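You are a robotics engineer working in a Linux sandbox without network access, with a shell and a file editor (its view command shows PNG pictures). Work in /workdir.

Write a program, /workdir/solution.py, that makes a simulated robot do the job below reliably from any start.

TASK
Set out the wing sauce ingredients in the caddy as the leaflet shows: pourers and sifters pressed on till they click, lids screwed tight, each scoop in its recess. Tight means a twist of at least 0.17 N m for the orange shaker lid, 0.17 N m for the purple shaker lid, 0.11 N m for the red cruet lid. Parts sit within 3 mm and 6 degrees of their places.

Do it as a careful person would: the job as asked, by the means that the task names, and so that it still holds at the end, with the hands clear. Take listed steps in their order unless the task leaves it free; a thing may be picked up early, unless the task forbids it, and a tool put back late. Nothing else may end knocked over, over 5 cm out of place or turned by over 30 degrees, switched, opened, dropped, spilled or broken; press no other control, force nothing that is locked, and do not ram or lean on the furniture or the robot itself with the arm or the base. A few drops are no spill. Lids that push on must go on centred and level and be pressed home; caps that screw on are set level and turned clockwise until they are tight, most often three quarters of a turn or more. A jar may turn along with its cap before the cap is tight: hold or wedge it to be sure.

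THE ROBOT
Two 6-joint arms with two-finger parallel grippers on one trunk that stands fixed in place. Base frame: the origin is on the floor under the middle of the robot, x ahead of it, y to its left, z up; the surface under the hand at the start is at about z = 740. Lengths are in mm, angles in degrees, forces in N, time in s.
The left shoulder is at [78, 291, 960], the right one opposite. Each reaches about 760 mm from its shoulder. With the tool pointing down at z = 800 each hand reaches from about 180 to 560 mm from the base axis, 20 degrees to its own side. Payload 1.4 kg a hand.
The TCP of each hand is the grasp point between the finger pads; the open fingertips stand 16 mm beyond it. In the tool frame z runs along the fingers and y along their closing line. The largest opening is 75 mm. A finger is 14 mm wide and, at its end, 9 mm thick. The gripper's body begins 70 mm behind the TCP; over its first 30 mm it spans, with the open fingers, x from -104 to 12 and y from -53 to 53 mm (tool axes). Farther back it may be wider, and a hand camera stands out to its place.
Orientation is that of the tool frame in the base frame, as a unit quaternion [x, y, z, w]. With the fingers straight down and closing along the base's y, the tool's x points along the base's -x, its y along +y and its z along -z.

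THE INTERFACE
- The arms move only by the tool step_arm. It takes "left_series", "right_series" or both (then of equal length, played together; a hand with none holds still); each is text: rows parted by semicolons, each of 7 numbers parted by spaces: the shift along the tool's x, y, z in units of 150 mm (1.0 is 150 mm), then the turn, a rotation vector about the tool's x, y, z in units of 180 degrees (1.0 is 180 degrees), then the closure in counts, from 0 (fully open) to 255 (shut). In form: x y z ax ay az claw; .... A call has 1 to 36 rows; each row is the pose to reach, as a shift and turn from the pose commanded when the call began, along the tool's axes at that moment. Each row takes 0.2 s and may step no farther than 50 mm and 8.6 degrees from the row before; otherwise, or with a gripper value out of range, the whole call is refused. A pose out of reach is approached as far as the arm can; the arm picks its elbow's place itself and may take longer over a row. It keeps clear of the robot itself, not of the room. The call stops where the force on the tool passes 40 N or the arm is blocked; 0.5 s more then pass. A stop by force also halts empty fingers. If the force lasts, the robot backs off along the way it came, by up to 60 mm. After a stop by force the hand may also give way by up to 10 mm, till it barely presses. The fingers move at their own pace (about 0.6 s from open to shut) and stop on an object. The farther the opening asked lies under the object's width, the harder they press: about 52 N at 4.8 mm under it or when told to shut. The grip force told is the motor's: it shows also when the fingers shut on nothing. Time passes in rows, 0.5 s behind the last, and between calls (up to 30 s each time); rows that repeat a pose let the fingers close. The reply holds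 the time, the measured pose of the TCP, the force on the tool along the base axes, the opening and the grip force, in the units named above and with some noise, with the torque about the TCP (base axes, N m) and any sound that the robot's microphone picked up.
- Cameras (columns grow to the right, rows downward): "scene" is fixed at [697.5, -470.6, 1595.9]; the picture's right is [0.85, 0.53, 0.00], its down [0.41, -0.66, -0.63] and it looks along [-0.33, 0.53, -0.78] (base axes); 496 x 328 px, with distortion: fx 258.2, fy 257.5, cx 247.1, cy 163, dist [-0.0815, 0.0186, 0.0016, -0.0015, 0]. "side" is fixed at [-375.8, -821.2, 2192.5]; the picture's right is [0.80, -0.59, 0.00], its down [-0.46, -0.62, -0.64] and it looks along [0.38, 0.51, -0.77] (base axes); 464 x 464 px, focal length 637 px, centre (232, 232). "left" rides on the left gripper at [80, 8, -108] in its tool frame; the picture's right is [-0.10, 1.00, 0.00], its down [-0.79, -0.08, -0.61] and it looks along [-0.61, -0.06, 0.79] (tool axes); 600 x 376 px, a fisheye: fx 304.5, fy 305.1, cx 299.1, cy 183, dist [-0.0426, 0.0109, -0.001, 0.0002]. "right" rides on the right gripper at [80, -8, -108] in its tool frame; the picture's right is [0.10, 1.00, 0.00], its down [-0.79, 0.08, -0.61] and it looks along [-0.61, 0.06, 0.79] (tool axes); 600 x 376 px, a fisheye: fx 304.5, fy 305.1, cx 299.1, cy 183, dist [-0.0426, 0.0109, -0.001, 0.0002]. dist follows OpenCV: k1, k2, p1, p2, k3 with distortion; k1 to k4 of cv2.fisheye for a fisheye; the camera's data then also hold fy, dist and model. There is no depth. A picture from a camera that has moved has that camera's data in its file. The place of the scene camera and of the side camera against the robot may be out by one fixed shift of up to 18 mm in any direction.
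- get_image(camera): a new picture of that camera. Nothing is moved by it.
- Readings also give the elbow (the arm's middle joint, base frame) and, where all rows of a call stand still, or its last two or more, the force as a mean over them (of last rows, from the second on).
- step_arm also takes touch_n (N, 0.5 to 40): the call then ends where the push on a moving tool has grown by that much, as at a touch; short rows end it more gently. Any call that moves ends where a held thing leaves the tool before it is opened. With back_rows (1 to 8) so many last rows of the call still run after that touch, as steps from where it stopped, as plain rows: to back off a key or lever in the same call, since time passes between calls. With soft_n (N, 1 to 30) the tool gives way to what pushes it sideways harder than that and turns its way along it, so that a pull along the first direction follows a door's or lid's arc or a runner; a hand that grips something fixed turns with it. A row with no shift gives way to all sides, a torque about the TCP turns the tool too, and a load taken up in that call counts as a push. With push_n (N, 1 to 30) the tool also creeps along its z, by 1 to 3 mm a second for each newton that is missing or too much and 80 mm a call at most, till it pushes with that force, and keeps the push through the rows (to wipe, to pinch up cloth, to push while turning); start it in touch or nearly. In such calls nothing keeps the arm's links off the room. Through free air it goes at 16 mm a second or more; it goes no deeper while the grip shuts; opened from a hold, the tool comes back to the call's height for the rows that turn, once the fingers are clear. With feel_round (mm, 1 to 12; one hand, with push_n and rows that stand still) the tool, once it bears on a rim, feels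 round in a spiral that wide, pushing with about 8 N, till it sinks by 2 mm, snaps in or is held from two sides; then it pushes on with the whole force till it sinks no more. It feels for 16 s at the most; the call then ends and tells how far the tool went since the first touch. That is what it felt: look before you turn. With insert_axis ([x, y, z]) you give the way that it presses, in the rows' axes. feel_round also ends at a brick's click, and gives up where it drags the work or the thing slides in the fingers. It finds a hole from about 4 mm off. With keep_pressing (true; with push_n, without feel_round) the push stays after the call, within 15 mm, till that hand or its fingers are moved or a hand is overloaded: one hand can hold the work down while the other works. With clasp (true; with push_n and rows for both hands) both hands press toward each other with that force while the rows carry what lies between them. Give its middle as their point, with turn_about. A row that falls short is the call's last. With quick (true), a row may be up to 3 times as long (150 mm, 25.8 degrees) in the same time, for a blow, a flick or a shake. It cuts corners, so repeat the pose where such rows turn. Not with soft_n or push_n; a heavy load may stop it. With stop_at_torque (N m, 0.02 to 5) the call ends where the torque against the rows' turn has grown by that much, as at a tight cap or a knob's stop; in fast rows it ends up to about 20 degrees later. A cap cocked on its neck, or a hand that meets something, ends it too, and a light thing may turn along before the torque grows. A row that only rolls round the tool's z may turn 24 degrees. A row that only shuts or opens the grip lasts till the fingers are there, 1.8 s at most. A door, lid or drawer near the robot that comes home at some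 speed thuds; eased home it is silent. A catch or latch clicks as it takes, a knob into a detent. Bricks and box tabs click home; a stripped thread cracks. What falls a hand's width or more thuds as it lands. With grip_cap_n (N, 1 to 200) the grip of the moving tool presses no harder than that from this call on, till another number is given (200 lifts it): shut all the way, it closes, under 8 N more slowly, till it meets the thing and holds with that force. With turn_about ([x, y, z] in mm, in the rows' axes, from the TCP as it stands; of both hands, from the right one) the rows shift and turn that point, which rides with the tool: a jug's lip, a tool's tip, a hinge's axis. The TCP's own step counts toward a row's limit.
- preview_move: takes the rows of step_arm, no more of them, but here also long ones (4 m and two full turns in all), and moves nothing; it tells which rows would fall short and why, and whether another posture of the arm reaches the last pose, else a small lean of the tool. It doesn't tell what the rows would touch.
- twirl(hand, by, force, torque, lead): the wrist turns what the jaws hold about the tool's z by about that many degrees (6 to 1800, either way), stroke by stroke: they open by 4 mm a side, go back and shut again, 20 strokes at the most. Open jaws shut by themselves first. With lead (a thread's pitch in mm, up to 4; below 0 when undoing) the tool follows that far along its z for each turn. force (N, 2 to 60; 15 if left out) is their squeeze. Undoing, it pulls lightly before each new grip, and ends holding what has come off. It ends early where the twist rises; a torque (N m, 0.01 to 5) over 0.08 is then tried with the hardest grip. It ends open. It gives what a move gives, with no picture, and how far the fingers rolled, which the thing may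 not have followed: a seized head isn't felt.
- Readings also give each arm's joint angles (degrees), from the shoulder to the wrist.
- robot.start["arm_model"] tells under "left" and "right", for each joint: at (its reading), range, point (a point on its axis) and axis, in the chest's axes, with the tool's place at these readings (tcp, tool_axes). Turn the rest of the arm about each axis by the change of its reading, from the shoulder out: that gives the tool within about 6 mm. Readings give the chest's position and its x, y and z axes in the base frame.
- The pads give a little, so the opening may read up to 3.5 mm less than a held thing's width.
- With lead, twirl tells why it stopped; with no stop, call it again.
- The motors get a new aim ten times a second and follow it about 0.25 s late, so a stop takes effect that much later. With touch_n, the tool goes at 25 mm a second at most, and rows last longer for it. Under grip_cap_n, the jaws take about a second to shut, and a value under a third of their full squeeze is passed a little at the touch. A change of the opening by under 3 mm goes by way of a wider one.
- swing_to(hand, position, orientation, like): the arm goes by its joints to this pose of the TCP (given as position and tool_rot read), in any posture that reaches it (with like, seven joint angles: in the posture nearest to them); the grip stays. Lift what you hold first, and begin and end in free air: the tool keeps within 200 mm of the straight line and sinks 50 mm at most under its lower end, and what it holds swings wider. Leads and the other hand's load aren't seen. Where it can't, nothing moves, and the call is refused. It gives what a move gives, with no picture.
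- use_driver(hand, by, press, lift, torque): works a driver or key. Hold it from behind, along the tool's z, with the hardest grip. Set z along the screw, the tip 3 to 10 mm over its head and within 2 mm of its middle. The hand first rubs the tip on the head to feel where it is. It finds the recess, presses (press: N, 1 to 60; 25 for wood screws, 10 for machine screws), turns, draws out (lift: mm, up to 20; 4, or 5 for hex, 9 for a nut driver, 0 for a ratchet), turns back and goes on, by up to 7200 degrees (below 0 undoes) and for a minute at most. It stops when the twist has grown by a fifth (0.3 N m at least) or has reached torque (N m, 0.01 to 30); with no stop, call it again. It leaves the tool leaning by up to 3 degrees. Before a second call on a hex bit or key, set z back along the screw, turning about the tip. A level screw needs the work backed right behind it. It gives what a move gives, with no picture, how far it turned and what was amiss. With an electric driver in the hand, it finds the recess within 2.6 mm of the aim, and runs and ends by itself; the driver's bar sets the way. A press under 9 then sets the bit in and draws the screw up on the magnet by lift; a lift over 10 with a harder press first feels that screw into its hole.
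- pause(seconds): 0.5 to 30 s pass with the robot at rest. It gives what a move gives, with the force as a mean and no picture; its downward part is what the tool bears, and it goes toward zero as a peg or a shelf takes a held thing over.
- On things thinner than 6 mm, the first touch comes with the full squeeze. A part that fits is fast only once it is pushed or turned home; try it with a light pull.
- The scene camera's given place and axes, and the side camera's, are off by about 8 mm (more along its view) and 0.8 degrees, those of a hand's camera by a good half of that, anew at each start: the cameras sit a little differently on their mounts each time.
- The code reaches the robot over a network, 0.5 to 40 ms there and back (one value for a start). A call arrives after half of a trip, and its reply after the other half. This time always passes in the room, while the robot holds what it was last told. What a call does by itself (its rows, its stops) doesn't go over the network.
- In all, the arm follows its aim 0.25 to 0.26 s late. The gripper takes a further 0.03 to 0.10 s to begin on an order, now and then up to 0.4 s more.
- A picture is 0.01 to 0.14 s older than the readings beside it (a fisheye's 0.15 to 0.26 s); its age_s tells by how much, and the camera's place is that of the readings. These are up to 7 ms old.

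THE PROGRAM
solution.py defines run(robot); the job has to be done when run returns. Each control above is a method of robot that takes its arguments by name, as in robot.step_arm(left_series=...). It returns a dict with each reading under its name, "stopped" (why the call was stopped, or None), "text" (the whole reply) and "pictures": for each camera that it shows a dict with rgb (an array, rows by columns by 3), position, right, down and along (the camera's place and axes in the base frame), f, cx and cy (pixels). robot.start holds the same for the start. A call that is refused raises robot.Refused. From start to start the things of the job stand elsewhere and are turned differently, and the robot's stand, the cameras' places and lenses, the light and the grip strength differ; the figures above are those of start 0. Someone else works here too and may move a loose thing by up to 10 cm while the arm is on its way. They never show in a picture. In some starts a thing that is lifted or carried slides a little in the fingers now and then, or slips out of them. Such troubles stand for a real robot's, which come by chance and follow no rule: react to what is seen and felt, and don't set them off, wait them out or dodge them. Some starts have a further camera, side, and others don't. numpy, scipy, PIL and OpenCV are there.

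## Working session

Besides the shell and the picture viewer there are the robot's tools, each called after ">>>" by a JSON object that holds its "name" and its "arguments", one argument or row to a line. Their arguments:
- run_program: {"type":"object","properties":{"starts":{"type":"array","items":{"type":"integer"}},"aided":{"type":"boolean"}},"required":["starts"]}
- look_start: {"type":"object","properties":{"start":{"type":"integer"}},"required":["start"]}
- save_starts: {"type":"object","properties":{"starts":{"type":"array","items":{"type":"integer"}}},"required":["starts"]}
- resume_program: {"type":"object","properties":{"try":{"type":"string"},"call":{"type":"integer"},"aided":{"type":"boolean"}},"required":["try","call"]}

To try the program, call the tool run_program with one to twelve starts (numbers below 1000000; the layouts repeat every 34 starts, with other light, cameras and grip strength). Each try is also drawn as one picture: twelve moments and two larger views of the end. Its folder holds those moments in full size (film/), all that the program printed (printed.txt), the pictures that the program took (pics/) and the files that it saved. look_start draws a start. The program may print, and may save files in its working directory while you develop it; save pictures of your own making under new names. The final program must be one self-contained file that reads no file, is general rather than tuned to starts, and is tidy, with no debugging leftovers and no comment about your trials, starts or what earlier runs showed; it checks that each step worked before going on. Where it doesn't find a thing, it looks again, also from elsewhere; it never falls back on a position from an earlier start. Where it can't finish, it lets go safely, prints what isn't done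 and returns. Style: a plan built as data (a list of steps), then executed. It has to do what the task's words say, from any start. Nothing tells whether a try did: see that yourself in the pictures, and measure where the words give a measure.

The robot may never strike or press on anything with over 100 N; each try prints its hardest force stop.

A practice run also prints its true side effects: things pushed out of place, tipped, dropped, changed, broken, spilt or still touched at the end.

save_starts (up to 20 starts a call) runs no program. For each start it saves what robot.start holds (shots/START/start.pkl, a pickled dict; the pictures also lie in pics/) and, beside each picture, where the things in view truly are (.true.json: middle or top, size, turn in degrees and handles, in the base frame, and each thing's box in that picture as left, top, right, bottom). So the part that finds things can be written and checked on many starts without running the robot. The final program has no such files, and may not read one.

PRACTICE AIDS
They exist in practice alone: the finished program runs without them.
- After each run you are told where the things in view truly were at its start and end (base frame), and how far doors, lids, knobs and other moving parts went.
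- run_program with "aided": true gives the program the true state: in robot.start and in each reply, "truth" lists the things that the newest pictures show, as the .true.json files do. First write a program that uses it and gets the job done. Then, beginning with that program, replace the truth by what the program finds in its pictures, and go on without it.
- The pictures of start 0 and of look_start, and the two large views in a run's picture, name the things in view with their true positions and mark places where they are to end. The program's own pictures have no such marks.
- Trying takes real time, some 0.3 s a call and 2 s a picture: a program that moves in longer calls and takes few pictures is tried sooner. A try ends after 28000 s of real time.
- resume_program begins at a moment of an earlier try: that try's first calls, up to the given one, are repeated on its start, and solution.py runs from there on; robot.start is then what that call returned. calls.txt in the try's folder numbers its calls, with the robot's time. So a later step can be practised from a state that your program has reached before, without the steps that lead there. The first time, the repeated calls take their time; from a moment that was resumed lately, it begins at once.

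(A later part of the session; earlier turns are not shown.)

```bash
cd /workdir; cat src/04_arm.py src/05_planning.py
```

```text
# ---------------------------------------------------------------------------- arms

CALL_ROWS = 36
STIFFNESS = np.radians([80.0, 80.0, 80.0, 10.0, 10.0, 10.0])
FRICTION = np.array([0.13, 0.28, 0.22, 0.16, 0.16, 0.16])
GRIP_POINT = np.array([0.0, 0.0, 9.0])


class Setback(Exception):
    """Something did not go as planned."""


class Arm:
    """Moves one arm. Poses are true ones: the calibration turns them into readings and back.

    The joints are soft springs, so the commands lead them by what friction, the load and any
    wanted push ask for.
    """

    def __init__(self, robot, hand, calibration):
        self.robot, self.hand, self.calibration = robot, hand, calibration
        self.closure, self.weight, self.heard, self.stop = 0, 0.0, "", None
        self.play, self.joints = np.zeros(6), None
        self.read(robot.start)
        self.command = self.joints
        self.lens = Shot(robot.start["pictures"][hand], hand)
        cover_gripper(self.lens, nominal_mount(hand))

    def read(self, reply):
        hand = self.hand
        reading = pose(Rotation.from_quat(reply[hand + "_tool_rot"]).as_matrix(), reply[hand + "_position"])
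        self.opening = reply[hand + "_width"]
        self.force = np.array(reply.get(hand + "_mean force", reply[hand + "_contact_force"]), float)
        self.moment = np.array(reply[hand + "_moment"], float)
        self.heard += str(reply.get("heard", ""))
        self.pass_through(joints_for(hand, reading))

    def pass_through(self, joints):
        """Keeps track of the side of its play on which each gear lies."""
        if self.joints is not None:
            self.play = np.clip(self.play + (joints - self.joints) / 0.25, -1, 1)
        self.joints = joints

    @property
    def tool(self):
        return self.calibration.tool(self.hand, self.joints, self.play)

    @property
    def push(self):
        """How hard the tool, or what it holds, bears down."""
        return self.force[2] + self.weight

    def joints_at(self, tools):
        """What the motors read when the tool is truly at these poses."""
        wanted = joints = joints_for(self.hand, tools)
        for _ in range(4):
            play = np.clip(self.play + (joints - self.joints) / 0.25, -1, 1)
            found = joints_for(self.hand, self.calibration.tool(self.hand, joints, play))
            joints = joints + np.nan_to_num(wanted - found)
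        if np.isnan(joints).any():
            raise Setback("a pose is out of reach")
        return joints

    def lead(self, joints, push=0.0):
        """The lead that carries the load and bears down by push."""
        tools = forward(self.hand, joints[..., None, :] + np.vstack([np.zeros(6), 1e-3 * np.eye(6)]))[0]
        heights = apply(tools, GRIP_POINT)[..., 2] / 1000
        return (heights[..., 1:] - heights[..., :1]) * (self.weight - push) / np.radians(1e-3) / STIFFNESS

    def send(self, rows):
        """Runs through rows of joint commands; tells whether all of them were run."""
        rows = np.clip(rows, JOINT_LOW, JOINT_HIGH)
        for first in range(0, len(rows), CALL_ROWS):
            part = rows[first:first + CALL_ROWS]
            steps = twist(inverse(forward(self.hand, self.command)[0]) @ forward(self.hand, part)[0])
            series = "; ".join(" ".join(f"{v:.6f}" for v in step / np.repeat([150, 180], 3)) + f" {self.closure}"
                               for step in steps)
            try:
                reply = self.robot.step_arm(**{self.hand + "_series": series})
            except self.robot.Refused as refusal:
                raise Setback(str(refusal)) from refusal
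            short = [key for key in reply if key.startswith(self.hand + " hand out")]
            self.stop = reply["stopped"] or (short[0] if short else None)
            self.read(reply)
            self.command = part[-1]
            if self.stop:
                self.command = self.joints + (0 if "measured" in self.stop else self.lead(self.joints))
                return False
        return True

    def pace(self, rows, speed, start):
        """Rows along a way through the joints: at most speed mm a second, eased at both ends."""
        rows = np.vstack([start, rows])
        tools = forward(self.hand, rows)[0]
        steps = twist(inverse(tools[:-1]) @ tools[1:])
        turning = min(7.0, 1.5 + speed / 25)
        lengths = np.max([norm(steps[:, :3]) / (0.2 * speed), norm(steps[:, 3:]) / turning,
                          np.abs(np.diff(rows, axis=0)).max(1) / 10], 0)
        way = np.r_[0, np.cumsum(lengths + 1e-6)]
        count = int(np.ceil(way[-1] + min(2, way[-1])))
        shares = np.minimum(np.minimum(np.arange(1, count + 1), np.arange(count, 0, -1)), 3)
        marks = way[-1] * np.cumsum(shares) / shares.sum()
        return np.stack([np.interp(marks, way, column) for column in rows.T], -1)

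    def drive(self, way, speed, push=0.0, rest=0):
        """Takes the joints along a way; push is reached during its first rows."""
        way = self.pace(way, speed, self.joints)
        rub, rubs = np.zeros(6), []
        for step in np.diff(np.vstack([self.joints, way]), axis=0):
            rub = np.clip(rub + step / 0.08, -1, 1)
            rubs.append(rub)
        leads, before = self.lead(way, push), self.command - self.joints
        blend = np.minimum(np.arange(1, len(way) + 1) / min(len(way), 3), 1)[:, None]
        rows = np.vstack([self.command, way + before + blend * (leads - before) + FRICTION * rubs])
        tools = forward(self.hand, rows)[0]
        strides = twist(inverse(tools[:-1]) @ tools[1:])
        counts = np.ceil(np.maximum(norm(strides[:, :3]) / 46, norm(strides[:, 3:]) / 8) + 1e-9).astype(int)
        rows = np.vstack([np.linspace(a, b, n + 1)[1:] for a, b, n in zip(rows, rows[1:], counts)] + [rows[-1]] * rest)
        play = self.play
        whole = self.send(rows)
        if whole and len(way) > 8:
            for step in np.diff(way, axis=0):
                play = np.clip(play + step / 0.25, -1, 1)
            self.play = play
        return whole

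    def move(self, tools, speed=200.0):
        """Through free air; learns from where the arm came to rest."""
        way = self.joints_at(tools)
        if not self.drive(way, speed, rest=2):
            raise Setback(self.stop)
        miss = self.joints - way[-1]
        off = forward(self.hand, self.joints)[0][:3, 3] - forward(self.hand, way[-1])[0][:3, 3]
        pressed = (self.force + self.weight * UP) @ unit(off)
        if abs(self.push) > 5 or (norm(off) > 6 and pressed > 4):
            raise Setback("the hand met something")
        self.command = self.command + np.clip(miss - 0.65 * np.clip(miss, -0.4, 0.4), -1.5, 1.5)

    def slide(self, tool, speed=80.0):
        self.move(between(self.tool, tool, 8), speed)

    def bear(self, tool, push, speed=30.0):
        """Toward a pose at which the tool is to bear on something."""
        return self.drive(self.joints_at(between(self.tool, tool, 4)), speed, push, rest=3)

    def settle(self, tool, within=0.8, point=GRIP_POINT, tries=6):
        """Comes to a pose; what counts is how far a point of the tool's frame is off, sideways above all."""
        for _ in range(tries):
            if norm((apply(self.tool, point) - apply(tool, point)) * [1, 1, 0.6]) < within:
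                break
            self.slide(tool, 50)

    def stir(self, tool, radius, push):
        """Rubs round a pose in a widening spiral, so that a part finds its hole."""
        count = np.arange(1, 33)
        circles = rotate(rz(45 * count), [radius, 0, 0]) * (0.25 + 0.75 * count[:, None] / 32)
        way = self.joints_at(pose(place=np.vstack([circles, np.zeros((4, 3))])) @ tool)
        self.send(way + self.lead(way, push))

    def strength(self):
        """The hardest push that the wrist can give here before the arm counts as blocked."""
        return 11.0 / np.abs(self.lead(self.joints, self.weight + 1.0)[3:5]).max()

    def aim_fingers(self, width):
        """The fingers go to this opening with the next move."""
        self.closure = int(np.clip(round(255 * (1 - width / 75)), 0, 255))

    def grip(self, width):
        self.aim_fingers(width)
        self.send(np.tile(self.command, (4, 1)))

    def come_to_rest(self):
        for _ in range(4):
            before = self.tool
            self.read(self.robot.pause(seconds=0.5))
            if norm(twist(inverse(before) @ self.tool)) < 1.0:
                break

    def look(self):
        self.come_to_rest()
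        shot = Shot(self.robot.get_image(camera=self.hand)["pictures"][self.hand], self.hand, self.opening)
        self.pass_through(shot.joints)
        shot.play = self.play
        shot.camera = self.calibration.camera(self.hand, shot.joints, shot.play)
        cover_gripper(shot, self.calibration.mount[self.hand])
        return shot
# ---------------------------------------------------------------------------- planning

# The hand as balls (x, y, z, radius) in the tool's frame; a finger's y counts from its pad.
FINGER_BALLS = np.array([[2.5, 4.5, 11.3, 4.5], [-2.5, 4.5, 11.3, 4.5], [2.5, 4.5, 3, 4.5], [-11, 4.5, 0, 4.5],
                         [2.5, 5, -7, 5], [-9, 5, -9, 5], [-20, 5, -11, 5], [0, 6, -20, 7], [-14, 6, -21, 7],
                         [-28, 6, -23, 7], [-2, 8, -34, 9], [-20, 8, -35, 9], [-37, 8, -37, 9], [-4, 12, -53, 12],
                         [-26, 12, -53, 12], [-48, 12, -53, 12], [-66, 12, -60, 12]])
BODY_BALLS = np.array([[x, y, -79, 15] for x in (-2, -30, -60, -90) for y in (-40, -13, 13, 40)]
                      + [[-44, 0, z, 31] for z in (-115, -150, -180)] + [[x, 0, -122, 11] for x in (15, 35, 55)]
                      + [[87, 0, -118, 24]])
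NO_LOAD = np.zeros((0, 4))
ROBOT_BLOCKS = (Block(400, 910, 0, 0, 865, x=-34), disc(90, 0, 1700), disc(134, 0, 1020, x=60, y=300),
                disc(134, 0, 1020, x=60, y=-300))
PLAN_LOW, PLAN_HIGH = JOINT_LOW + [8, 8, 26, 7, 10, 8], JOINT_HIGH - [8, 8, 17, 7, 10, 8]


def hand_balls(opening, more=NO_LOAD):
    finger = np.vstack([FINGER_BALLS, more]) + [0, opening / 2, 0, 0]
    return np.vstack([finger, finger * [1, -1, 1, 1], BODY_BALLS])


def block_balls(blocks, frame):
    """Balls that fill out a thing's blocks."""
    balls = []
    for block in blocks:
        radius = min(block.width, block.depth, block.high - block.low) / 2
        spans = (block.width, block.depth, block.high - block.low)
        ticks = [np.linspace(-1, 1, 1 + int(np.ceil((span - 2 * radius) / 16))) * (span / 2 - radius) for span in spans]
        places = np.stack(np.meshgrid(*ticks), -1).reshape(-1, 3) + [block.x, block.y, (block.low + block.high) / 2]
        balls.append(np.c_[apply(frame, places), np.full(len(places), radius)])
    return np.vstack(balls)


def reach_margin(hand, tools):
    """Degrees between the joints and their limits; negative where a pose is out of reach."""
    q = joints_for(hand, tools)
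    return np.nan_to_num(np.minimum(q - PLAN_LOW, PLAN_HIGH - q).min(-1), nan=-99.0)


def clearance(hand, tools, balls, obstacles, far=40.0):
    """For each pose, the least distance from the arm to the obstacles, (frame, block) each."""
    shape, tools = tools.shape[:-2], tools.reshape(-1, 4, 4)
    q = np.nan_to_num(joints_for(hand, tools))
    elbow, wrist, cuff = np.moveaxis(forward(hand, q)[1][:, 1:], 1, 0)
    motor = cuff + 62 * (rz(-SIDE[hand] * q[:, 0]) @ ry(q[:, 1:4].sum(1) - 180))[:, :, 0]
    limbs = np.stack([motor, wrist, 0.7 * wrist + 0.3 * elbow, 0.4 * wrist + 0.6 * elbow], 1)
    places = np.concatenate([apply(tools, balls[:, :3]), limbs], 1)
    radii, least = np.r_[balls[:, 3], 40, 40, 36, 36], np.full(len(tools), far)
    lowest = (places[..., 2] - radii).min(1)
    for frame, block in obstacles:
        back = inverse(frame)
        near = block.distance(apply(back, tools[:, :3, 3])) < 330
        if frame[2, 2] > 0.99:
            near &= lowest < frame[2, 3] + block.high + far
        if near.any():
            least[near] = np.minimum(least[near], (block.distance(apply(back, places[near])) - radii).min(1))
    return least.reshape(shape)


def body_clearance(calibration, hand, tools, opening, load=NO_LOAD):
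    """The arm's distance from the robot's body, reckoned as its guard does: by the readings, with plump fingers."""
    wanted = np.nan_to_num(joints_for(hand, tools))
    readings = np.nan_to_num(2 * wanted - joints_for(hand, calibration.tool(hand, wanted, 0)))
    balls = np.vstack([hand_balls(opening, [[-62, 11, -34, 18]]), load])
    return clearance(hand, forward(hand, readings)[0], balls, [(pose(), block) for block in ROBOT_BLOCKS])


def heading_of(tools):
    return np.degrees(np.arctan2(-tools[..., 0, 1], tools[..., 1, 1]))


def stance_of(hand, tools):
    """Tool poses as place, heading (from the arm's own bearing) and tilt."""
    heading, place = heading_of(tools), tools[..., :3, 3]
    tilt = np.degrees(np.arctan2((tools[..., :3, 2] * rz(heading)[..., 0]).sum(-1), -tools[..., 2, 2]))
    return np.concatenate([place, np.stack([wrap(heading - bearing(hand, place)), tilt], -1)], -1)


def tools_of(hand, stances):
    return tool_pose(stances[..., :3], stances[..., 3] + bearing(hand, stances[..., :3]), stances[..., 4])


def route(hand, start, goal, gaps, keep_tilt, margin=15.0):
    """Tool poses on a free way between two poses, by a roadmap over the table; None without one.

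    gaps gives two clearances for each of many poses: from the room and from the robot's body.
    """
    if reach_margin(hand, goal) < -8:
        return None
    ends, rng = np.array([stance_of(hand, start), stance_of(hand, goal)]), np.random.default_rng(0)
    lifted = [end + [0, 0, rise, 0, 0] for end in ends for rise in (25, 50, 85, 120, 160)]
    part = rng.uniform(0, 1, (260, 1))
    spread = np.array([90, 90, 60, 35, 0 if keep_tilt else 18]) * rng.uniform(0.2, 1.3, (260, 1))
    loose = ends[0] + part * (ends[1] - ends[0]) + [0, 0, 50, 0, 0] + spread * rng.standard_normal((260, 5))
    nodes = np.vstack([ends, lifted, loose])
    scale = np.array([1, 1, 0.6, 1.5, 2.0])
    at_ends = gaps(tools_of(hand, ends))[:, None]
    reach_at_ends = np.clip(reach_margin(hand, tools_of(hand, ends)).min() - 1, -20, 0)

    def free(stances):
        from_ends = norm((stances[:, None] - ends) * [1, 1, 0.3, 1.5, 2.0])
        needed = np.minimum(margin, (at_ends - 1 + 0.2 * from_ends).min(-1))
        tools = tools_of(hand, stances)
        return (reach_margin(hand, tools) > reach_at_ends) & (gaps(tools) > needed).all(0)

    def leg(first, second):
        return np.linspace(nodes[first], nodes[second], 2 + int(norm((nodes[first] - nodes[second]) * scale) / 8))

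    nodes = nodes[free(nodes) | (np.arange(len(nodes)) < 2)][:90]
    costs, checked = norm((nodes[:, None] - nodes) * scale) + 25, set()
    for _ in range(300):
        lengths, before = dijkstra(costs, indices=1, return_predecessors=True)
        if not np.isfinite(lengths[0]):
            break
        way = [0]
        while way[-1] != 1:
            way.append(before[way[-1]])
        legs = list(zip(way, way[1:]))
        blocked = next((pair for pair in legs if pair not in checked and not free(leg(*pair)).all()), None)
        if blocked is None:
            return tools_of(hand, np.vstack([leg(*pair)[1:] for pair in legs]))
        checked.update(legs[:legs.index(blocked)])
        costs[blocked] = costs[blocked[::-1]] = np.inf
    return None
```

```bash
cd /workdir; cat src/06_room.py src/07_crew.py
```

```text
# ---------------------------------------------------------------------------- the room

TABLE_LOW, TABLE_HIGH = np.array([150.0, -540.0]), np.array([810.0, 780.0])
TALLEST = 135.0


def table_points(pitch):
    xs, ys = (np.arange(low, high, pitch) for low, high in zip(TABLE_LOW + pitch / 2, TABLE_HIGH))
    return np.stack(np.meshgrid(xs, ys, TABLE_Z), -1).reshape(-1, 3)


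class Room:
    """Where things are. What stands in the caddy is kept in the caddy's frame and moves with it.

    barred lists the (hand, tool pose) pairs that have led to a setback in the step at hand.
    """

    def __init__(self, calibration):
        self.calibration = calibration
        self.loose, self.seated, self.missing = {}, {}, {}
        self.trays, self.leaflet, self.vacated, self.barred = [], None, [], []

    @property
    def caddy(self):
        return self.calibration.caddy

    def frames(self, skip=()):
        known = {**self.loose, **{name: self.caddy @ frame for name, frame in self.seated.items()}}
        return {name: frame for name, frame in known.items() if name not in skip}

    def forget(self, name):
        for known in (self.loose, self.seated, self.missing):
            known.pop(name, None)

    def lose(self, name, place):
        self.forget(name)
        self.missing[name] = place

    def stack(self, frame):
        """The seated things on one upright with this frame."""
        return [name for name, seat in self.seated.items() if norm((self.caddy @ seat - frame)[:2, 3]) < 15]

    def imagine(self, seats):
        """The room as it will be with these things (name: frame in the caddy) seated too."""
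        later = copy(self)
        later.loose = {name: frame for name, frame in self.loose.items() if name not in seats}
        later.seated = {**seats, **self.seated}
        return later

    def floors(self):
        return ([(pose(), Block(3000, 3000, 0, 0, TABLE_Z)), (self.caddy, CADDY_BLOCKS[0])]
                + [(tray, TRAY_FLOOR) for tray in self.trays])

    def level(self, places):
        """The height of the surface under each place."""
        under = np.concatenate([places[..., :2], np.full(places.shape[:-1] + (1,), TABLE_Z)], -1)
        return np.max([np.where(block.distance(apply(inverse(frame), under)) < 0.01, frame[2, 3] + block.high, 0)
                       for frame, block in self.floors()], 0)

    def stand(self, kind, frame):
        """A measured pose, set on the surface under it. Only a scoop may lie aslant."""
        pitch = np.degrees(np.arcsin(frame[2, 1])) if kind.family == "scoop" else 0.0
        return pose(rz(yaw_of(frame)) @ rx(pitch), [*frame[:2, 3], self.level(frame[:3, 3])])

    def put(self, name, frame):
        self.forget(name)
        self.loose[name] = self.stand(KINDS[name], frame)

    def card(self):
        """The leaflet; while it is not found, all the room that it may take."""
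        foot, width = (shift(560, 0, TABLE_Z), 3000) if self.leaflet is None else (self.leaflet, CARD_WIDTH + 8)
        return foot @ pose(ry(CARD_LEAN)), Block(200, width, 0, -100, CARD_HEIGHT + 5, x=98)

    def things(self, skip=()):
        return [(frame, block) for name, frame in self.frames(skip).items() for block in KINDS[name].solids]

    def rims(self):
        return [(tray, TRAY_RIM) for tray in self.trays]

    def walls(self, skip=()):
        """All that stands up from the floors."""
        return self.rims() + [self.card(), (self.caddy, CADDY_BLOCKS[1])] + self.things(skip)

    def obstacles(self, skip=()):
        return self.floors() + self.walls(skip)

    def overhead(self):
        """Obstacles for an arm that can't be sure where things stand."""
        return self.walls() + [(pose(), Block(3000, 3000, 0, 0, TABLE_Z + TALLEST))]

    def cover(self, shot, skip=(), more=()):
        """Tells which points (camera's frame) lie behind something."""
        blocks = self.things(skip) + list(more) + [(pose(), ROBOT_BLOCKS[0])]

        def hidden(points):
            points, covered = apply(shot.camera, points), np.zeros(len(points), bool)
            for frame, block in blocks:
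                back = inverse(frame)
                covered |= block.crosses(apply(back, shot.camera[:3, 3]), apply(back, points), 1.0)
            return covered
        return hidden


# ---------------------------------------------------------------------------- finding things

FOUND, SURE = 0.42, 0.64


def bamboo_colour(shots, caddy):
    """The deck's colour in one camera's pictures, where it has no glare."""
    deck = apply(caddy, [[x, y, DECK_Z] for x in range(-70, 150, 15) for y in (-70, -55, -40)])
    colours = np.vstack([sample(shot.rgb, shot.pixels(deck))[shot.quality(deck) > 0] for shot in shots])
    order = np.argsort(colours[:, 2] / colours[:, 0])
    return colours[order[len(order) // 10:len(order) // 2]].mean(0)


def likeness(kind, colours, bamboo):
    """How like the thing's colour these are, from 0 to 1; glare may pale it."""
    best = 0
    for glare in (0.0, 0.15, 0.4):
        miss = np.log(np.maximum((colours + 8) / (bamboo + 8), 0.01) / (np.exp(kind.colour) + glare * np.array([1, 1.3, 2])))
        light = miss.mean(-1, keepdims=True)
        best = np.maximum(best, (1 - 0.6 * glare) / (1 + ((miss - light) ** 2).sum(-1) / 0.12 + light[..., 0] ** 2 / 0.7))
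    return best


def window(shot, pitch, least):
    """A raster over the part of the table that a picture shows well."""
    points = table_points(30)
    shown = points[shot.quality(points) > least, :2]
    return Grid(shown.min(0) - 30, shown.max(0) + 30, pitch) if len(shown) else None


def distinct(hints, apart, count):
    """The best supported places among (score, frame) hints from several pictures."""
    chosen, places = [], np.array([frame[:2, 3] for _, frame in hints]).reshape(-1, 2)
    scores = np.array([score for score, _ in hints])
    backing = [score + 0.3 * np.sort(scores[norm(places - place) < apart])[-4:].sum() for score, place in zip(scores, places)]
    for index in np.argsort(backing)[::-1]:
        if all(norm(places[index] - frame[:2, 3]) > apart for frame in chosen) and len(chosen) < count:
            chosen.append(hints[index][1])
    return chosen


def examine(model, points, frame, sigma, shots, judge=lambda shot, frame: 1.0):
    """How well the pictures that show a place best bear out a model there, and the pose they give it."""
    views = sorted(((shot.quality(apply(frame, points)).mean(), k) for k, shot in enumerate(shots)), reverse=True)
    results = []
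    for quality, index in views[:4]:
        shot = shots[index]
        if len(results) == 2 and max(results[0][0], results[1][0]) < 0.3:
            break
        if quality > max(0.15, 0.4 * views[0][0]):
            fit = locate(shot, model, inverse(shot.camera) @ frame, sigma)
            found = shot.camera @ fit.frame
            results.append((fit.support * min(1, 2 * fit.seen) * judge(shot, found), quality, found))
    if not results:
        return 0.0, frame
    merits, qualities, frames = (np.array(column) for column in zip(*results))
    weights = qualities * (merits + 0.01) ** 3
    return (0.6 * merits.max() + 0.4 * merits @ qualities / (qualities.sum() + 0.1),
            frame @ from_twist(weights @ twist(inverse(frame) @ frames) / weights.sum()))


def find_furniture(room, shots):
    """Finds the two trays and the leaflet."""
    for model, height, yaws, count in ((tray_edges, 12, np.arange(0, 180, 4), 2), (leaflet_edges, 0, np.arange(-20, 21, 2), 1)):
        edges, grid = model(None), Grid(TABLE_LOW - 60, TABLE_HIGH + 60, 4.0)
        off_caddy = CADDY_BLOCKS[0].distance(apply(inverse(room.caddy), np.dstack([grid.xy, np.full(grid.shape, TABLE_Z)]))) > 20
        off_caddy &= (count == 2) | (grid.xy[..., 0] > room.caddy[0, 3] + 100)
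        hints = [hint for shot in shots
                 for hint in sweep(shot, edges[edges.places[:, 2] == height], grid, TABLE_Z, yaws, 1.2, 3, off_caddy)]
        sigma = np.array([7, 7 if count == 2 else 25, 3, 0.4, 0.4, 2])
        results = [examine(model, edges.places[edges.places[:, 2] < 100], frame, sigma, shots)
                   for frame in distinct(hints, 30, 8)]
        found = []
        for merit, frame in sorted(results, key=lambda result: -result[0]):
            if merit > 0.55 and len(found) < count and all(norm(frame[:2, 3] - other[:2, 3]) > 200 for other in found):
                found.append(pose(rz(yaw_of(frame)), [*frame[:2, 3], TABLE_Z]))
        if count == 2:
            room.trays = found
        elif found:
            room.leaflet = found[0]


def hints_of(kind, shot, room, allowed):
    """Places in one picture with the thing's colour and its rims."""
    grid, body = window(shot, 1.6, 0.3), kind.drawn[0][0]
    if grid is None:
        return []
    colours = cv2.GaussianBlur(grid.view(shot, TABLE_Z + 3 + body.high)[0], (0, 0), body.width / 14)[::2, ::2]
    cells = np.dstack([grid.xy[::2, ::2], np.full(colours.shape[:2], TABLE_Z)])
    quality = shot.quality(cells.reshape(-1, 3) + [0, 0, kind.top / 2]).reshape(cells.shape[:2])
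    favour = cv2.resize(likeness(kind, colours, shot.bamboo) * allowed(cells) * np.minimum(quality / 0.4, 1), grid.shape[::-1])
    yaws = np.arange(0, 90, 15) if kind.period == 90 else [0]
    return sweep(shot, kind.rims(len(yaws) == 1), grid, TABLE_Z + 3, yaws, 0.6, 3, favour)


def weigh_up(kind, frame, shots, room):
    """The merit of a hint, and the pose that the pictures give the thing there."""
    frame = pose(frame[:3, :3], [*frame[:2, 3], room.level(frame[:3, 3])])
    body = kind.drawn[0][0]
    points = np.vstack([block.outline(6)[0] for block, _, _, _ in kind.drawn])
    frames = [frame]
    if kind.period:
        grid = Grid(frame[:2, 3] - 110 * kind.period / 360 - 20, frame[:2, 3] + 110 * kind.period / 360 + 20, 1.6)
        near = np.exp(-norm(grid.xy - frame[:2, 3]) ** 2 / 200)
        best = sorted(shots, key=lambda shot: -shot.quality(apply(frame, points[:6])).mean())[:3]
        turns = [hint for shot in best
                 for hint in sweep(shot, kind.rims(False), grid, frame[2, 3], np.arange(0, kind.period, 5), 1.0, 1, near)]
        frames = [frame] if kind.period == 90 or not turns else []
        for _, turned in sorted(turns, key=lambda hint: -hint[0]):
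            if len(frames) < 2 and all(abs(wrap(yaw_of(turned) - yaw_of(other), kind.period)) > 10 for other in frames):
                frames.append(turned)

    def judge(shot, found):
        patch = apply(found, disc(0.65 * body.width, 0, body.high).outline(16)[0])
        return np.sqrt(likeness(kind, np.median(sample(shot.rgb, shot.pixels(patch)), 0), shot.bamboo))
    lean = 3.0 if kind.family == "scoop" else 0.4
    sigma = np.array([5, 5, 3, lean, 0.4, 4 if kind.period else 0.01])
    return max((examine(kind.edges, points, frame, sigma, shots, judge) for frame in frames), key=lambda found: found[0])


def find_things(room, names, shots, in_caddy=False):
    """Enters those of these things into the room that the pictures show."""
    card, block = room.card()

    def allowed(places):
        off_caddy = CADDY_BLOCKS[0].distance(apply(inverse(room.caddy), places)) > 4
        return (off_caddy | in_caddy) & ((block.distance(apply(inverse(card), places)) > 4) | (room.leaflet is None))

    leads, places = [], []
    for row, name in enumerate(names):
        kind = KINDS[name]
        for hint in distinct([hint for shot in shots for hint in hints_of(kind, shot, room, allowed)], 14, 6):
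            merit, frame = weigh_up(kind, hint, shots, room)
            heart = room.stand(kind, frame)[:3, 3] + 5 * UP
            if merit > FOUND and all(block.distance(apply(inverse(at), heart)) > 4 for at, block in room.things(names)):
                column = next((k for k, place in enumerate(places) if norm(place - heart) < 22), len(places))
                places[column:column + 1] = [heart]
                leads.append((merit, row, column, frame))
                if merit > SURE - 0.08 * (kind.family == "bottle") and kind.family != "scoop":
                    break
    merits, frames = np.zeros((len(names), len(places))), {}
    for merit, row, column, frame in sorted(leads, key=lambda lead: lead[0]):
        merits[row, column], frames[row, column] = merit - FOUND / 2, frame
    for row, column in zip(*linear_sum_assignment(merits, maximize=True)):
        if (row, column) in frames:
            room.put(names[row], frames[row, column])
# ---------------------------------------------------------------------------- moving and looking

CADDY_CORNERS = np.array([[x, y, DECK_Z] for x in (-150, 0, 150) for y in (-100, 100)], float)
VIEW_NOISE = np.diag(np.square([0.5, 0.5, 0.5, 0.1, 0.1, 0.1]))


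class Crew:
    """The two arms, of which one works while the other waits aside, and what they know of the room."""

    def __init__(self, robot):
        self.calibration = Calibration()
        self.room = Room(self.calibration)
        self.arms = {hand: Arm(robot, hand, self.calibration) for hand in SIDE}
        self.rng = np.random.default_rng(0)
        self.parked, self.surveyed, self.bamboo = set(), False, {}
        self.arm, self.held, self.goal, self.caddy_lost = self.arms["right"], None, None, False

    def go(self, arm, tool, obstacles=None):
        """Takes a hand, with what it carries, to a pose by a free way."""
        obstacles = obstacles or (self.room.obstacles() if self.surveyed else self.room.overhead())
        opening = max(arm.opening, 75 * (1 - arm.closure / 255))
        load = block_balls(self.held.kind.solids, self.held.frame) if self.held and arm is self.arm else NO_LOAD

        def gaps(tools):
            return np.array([clearance(arm.hand, tools, np.vstack([hand_balls(opening), load]), obstacles),
                             body_clearance(self.calibration, arm.hand, tools, opening, load)])
        self.goal = arm.hand, tool
        way = route(arm.hand, arm.tool, tool, gaps, len(load) > 0)
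        if way is None:
            raise Setback("there is no free way")
        self.parked.discard(arm.hand)
        arm.move(way)

    def park(self, hand):
        if hand not in self.parked:
            heading = 63 * SIDE[hand]
            self.go(self.arms[hand], tool_pose(shoulder(hand) + rz(heading) @ [250, 0, 40], heading, 0))
            self.parked.add(hand)

    def use(self, hand):
        for other in SIDE:
            if other != hand:
                self.park(other)
        self.arm = self.arms[hand]
        return self.arm

    def viewpoints(self, arm):
        """Poses high over the table, drawn by chance, and where each puts the camera."""
        stances = self.rng.uniform([170, -130, 890, -85, -25], [620, 680, 1120, 85, 45], (2500, 5))
        tools = tools_of(arm.hand, stances * [1, SIDE[arm.hand], 1, 1, 1])
        tools = tools[reach_margin(arm.hand, tools) > 0]
        tools = tools[clearance(arm.hand, tools, hand_balls(75), self.room.overhead()) > 30]
        tools = tools[body_clearance(self.calibration, arm.hand, tools, 75) > 25]
        return tools, tools @ self.calibration.mount[arm.hand]

    def look_from(self, arm, tool):
        arm.closure = 0
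        self.go(arm, tool, self.room.overhead() if arm.tool[2, 3] > TABLE_Z + TALLEST + 30 else None)
        return arm.look()

    def see_caddy(self, shot, hidden=None):
        """Corrects the calibration by the caddy in a picture; gives the fit if it shows."""
        view, covariance = self.calibration.expect(shot)
        fit = locate(shot, caddy_edges, view, covariance + VIEW_NOISE, hidden)
        shot.caddy_shown = fit.seen
        if fit.support < 0.56 or fit.seen < 0.08 or fit.surprise > 5:
            return None
        self.calibration.update(shot, fit)
        shot.camera = self.calibration.camera(shot.hand, shot.joints, shot.play)
        return fit

    def calibrate(self, arm, sightings):
        """Looks at the caddy from postures that differ widely, and adds what it sees to the sightings."""
        tools, cameras = self.viewpoints(arm)
        joints, shots, count = joints_for(arm.hand, tools), [], 0
        middle = table_points(60)[norm(table_points(60)[:, :2] - [420, 110]) < 260]
        while count < 6:
            if len(shots) == 14:
                raise Setback("the caddy is not in sight")
            shown = arm.lens.quality(apply(self.room.caddy, CADDY_CORNERS) if sightings else middle, cameras)
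            shown = np.minimum(shown, 0.7).mean(1)
            novelty = np.min([norm((joints - shot.joints) * [2, 1, 1, 1, 1, 0.7]) for shot in shots] or [shown], 0)
            shot = self.look_from(arm, tools[np.argmax(novelty * (shown > 0.85 * shown.max()))])
            shots.append(shot)
            fit = (count >= 2 and self.see_caddy(shot)) or find_caddy(shot)
            if fit is not None:
                count += 1
                sightings.append((shot, fit))
                self.calibration.start_over(sightings)
        self.calibration.mount[arm.hand] = find_mount(shots)
        cover_gripper(arm.lens, self.calibration.mount[arm.hand])
        self.bring_up_to_date(shots)
        self.bamboo[arm.hand] = bamboo_colour(shots, self.room.caddy)
        return shots

    def bring_up_to_date(self, shots):
        for shot in shots:
            shot.camera = self.calibration.camera(shot.hand, shot.joints, shot.play)
            shot.bamboo = self.bamboo.get(shot.hand)
            cover_gripper(shot, self.calibration.mount[shot.hand])

    def scan(self, arm, points, shots, most):
        """Takes more pictures, till each of the points shows well in two."""
        tools, cameras = self.viewpoints(arm)
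        shown, chosen = np.minimum(arm.lens.quality(points, cameras), 0.7), []
        best = np.sort([np.zeros(len(points))] * 2 + [np.minimum(shot.quality(points), 0.7) for shot in shots], 0)[-2:]
        for _ in range(most):
            gains = (np.maximum(np.sqrt(shown) - np.sqrt(best[1]), 0) + 0.4 * np.maximum(shown - best[0], 0)).mean(1)
            if chosen and gains.max() < 0.015:
                break
            chosen.append(gains.argmax())
            best = np.sort(np.vstack([best, shown[chosen[-1]]]), 0)[-2:]
        return [self.look_from(arm, tools[k]) for k in sorted(chosen, key=lambda k: SIDE[arm.hand] * tools[k, 1, 3])]

    def open_table(self, hand, beyond=0):
        """Points on a hand's half of the table round the caddy, but not on it."""
        points = table_points(30)
        ahead, aside = (points - self.room.caddy[:3, 3])[:, :2].T * [[1], [SIDE[hand]]]
        off_caddy = CADDY_BLOCKS[0].distance(apply(inverse(self.room.caddy), points)) > 0
        return points[off_caddy & (np.abs(ahead - 45) < 265 + beyond) & (aside > -30) & (aside < 530 + beyond)]

    def survey(self):
        """Calibrates both arms and finds all that stands on the table."""
        sightings, shots = [], []
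        for hand in ("right", "left"):
            arm = self.use(hand)
            shots += self.calibrate(arm, sightings)
            self.bring_up_to_date(shots)
            shots += self.scan(arm, self.open_table(hand), shots, 6)
        self.bring_up_to_date(shots)
        find_furniture(self.room, shots)
        find_things(self.room, list(KINDS), shots)
        for hand in ("left", "right") * 2:
            missing = [name for name in KINDS if name not in self.room.loose]
            if missing or len(self.room.trays) < 2 or self.room.leaflet is None:
                more = self.scan(self.use(hand), self.open_table(hand, 100), [], 5)
                shots = shots[-20:] + more
                self.bring_up_to_date(shots)
                if len(self.room.trays) < 2 or self.room.leaflet is None:
                    find_furniture(self.room, shots)
                find_things(self.room, missing, more)
        self.surveyed = True

    def search(self, name):
        """Looks for a thing anew: round where it was last seen, then all over the table."""
        last, points = self.room.missing.get(name), table_points(25)
        hands = sorted(SIDE, key=lambda hand: 0 if last is None else norm(shoulder(hand) - last))
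        tours = [] if last is None else [(hands[0], points[norm((points - last)[:, :2]) < far], 3) for far in (130, 250)]
        for hand, area, most in tours + [(hand, self.open_table(hand, 100), 6) for hand in hands]:
            shots = self.scan(self.use(hand), area, [], most)
            self.bring_up_to_date(shots)
            find_things(self.room, [name], shots, in_caddy=True)
            if name in self.room.loose:
                return
        raise Setback("it is nowhere in sight")

    def cover(self, shot, name=""):
        """What hides the thing of this name in a picture; without a name, what hides the caddy."""
        more = [(raised(self.room.caddy, -1.5), block) for block in CADDY_BLOCKS] + self.room.rims() if name else []
        if self.held is not None and self.held.kind.name != name:
            more += [(self.arm.tool @ self.held.frame, block) for block in self.held.kind.solids]
        return self.room.cover(shot, [name], more)

    def look(self):
        """A picture by the hand at work, with the calibration corrected by the caddy in it."""
        shot = self.arm.look()
        hidden = self.cover(shot)
        if self.see_caddy(shot, hidden) is None and shot.caddy_shown > 0.3:
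            before = self.calibration.covariance
            self.calibration.loosen(6, 2)
            if self.see_caddy(shot, hidden) is None:
                self.calibration.covariance, self.caddy_lost = before, True
                raise Setback("the caddy does not show where it should be")
        return shot

    def refind_caddy(self):
        """Looks at the caddy from above, wherever it has gone."""
        tools, cameras = self.viewpoints(self.arm)
        shown = np.minimum(self.arm.lens.quality(apply(self.room.caddy, 1.4 * CADDY_CORNERS), cameras), 0.7).mean(1)
        for tool in tools[np.argsort(-shown)[:20:5]]:
            shot = self.look_from(self.arm, tool)
            fit = self.see_caddy(shot, self.cover(shot))
            if fit is None and (fit := find_caddy(shot)) is not None:
                found = shot.camera @ fit.frame
                self.calibration.state[-3:] = *found[:2, 3], yaw_of(found)
                self.calibration.loosen(20, 5)
                fit = self.see_caddy(shot, self.cover(shot))
            if fit is not None:
                self.caddy_lost = False
                return
        raise Setback("the caddy is not in sight")

    def see(self, shot, track, base, doubt=None):
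        return track.see(shot, base, self.cover(shot, track.kind.name), doubt)


class Track:
    """A thing's pose in some frame of reference, refined picture by picture.

    A doubt holds four deviations: sideways, upward, in lean and in yaw.
    """

    def __init__(self, name, frame, doubt):
        self.kind, self.frame = KINDS[name], frame
        self.covariance = self.spread(doubt)

    def spread(self, doubt):
        sideways, upward, lean, yaw = doubt
        return np.diag(np.square([sideways, sideways, upward, lean, lean, yaw if self.kind.period else 0.01]))

    def sliding(self):
        """How a thing that is kept in the tool's frame may slide between the pads, as a covariance."""
        tool = inverse(self.frame)
        (x, y, z), pivot = tool[:3, :3].T, apply(tool, GRIP_POINT)
        ways = np.array([np.r_[5 * x, 0, 0, 0], np.r_[5 * z, 0, 0, 0], np.r_[np.radians(5) * np.cross(pivot, y), 5 * y]])
        return ways.T @ ways

    def see(self, shot, base, hidden, doubt=None):
        """Tells whether the picture shows the thing. With a doubt or a covariance, it may have moved by that much."""
        view = inverse(shot.camera) @ base @ self.frame
        prior, slack = self.covariance + self.spread((0.3, 0.3, 0.1, 0.2)), self.spread((0.6, 0.6, 0.1, 0.5))
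        fit = locate(shot, self.kind.edges, view, prior + slack, hidden)
        if doubt is not None:
            wide = doubt if np.ndim(doubt) == 2 else self.spread(doubt)
            other = locate(shot, self.kind.edges, view, prior + wide, hidden)
            other = locate(shot, self.kind.edges, other.frame, 0.1 * wide + slack, hidden)
            if other.support > fit.support + 0.08:
                fit, prior = other, prior + wide
        self.shown, self.support = fit.seen, fit.support
        if fit.support < 0.48 or fit.seen < 0.2:
            return False
        ray = np.r_[inverse(fit.frame)[:3, 3], 0, 0, 0]
        noise = np.linalg.inv(fit.information / 2 + np.eye(6) / 400) + 0.008 ** 2 * np.outer(ray, ray)
        gain = prior @ np.linalg.inv(prior + noise)
        self.frame = self.frame @ from_twist(gain @ twist(inverse(view) @ fit.frame))
        self.covariance = prior - gain @ prior
        self.covariance = (self.covariance + self.covariance.T) / 2
        return True
```

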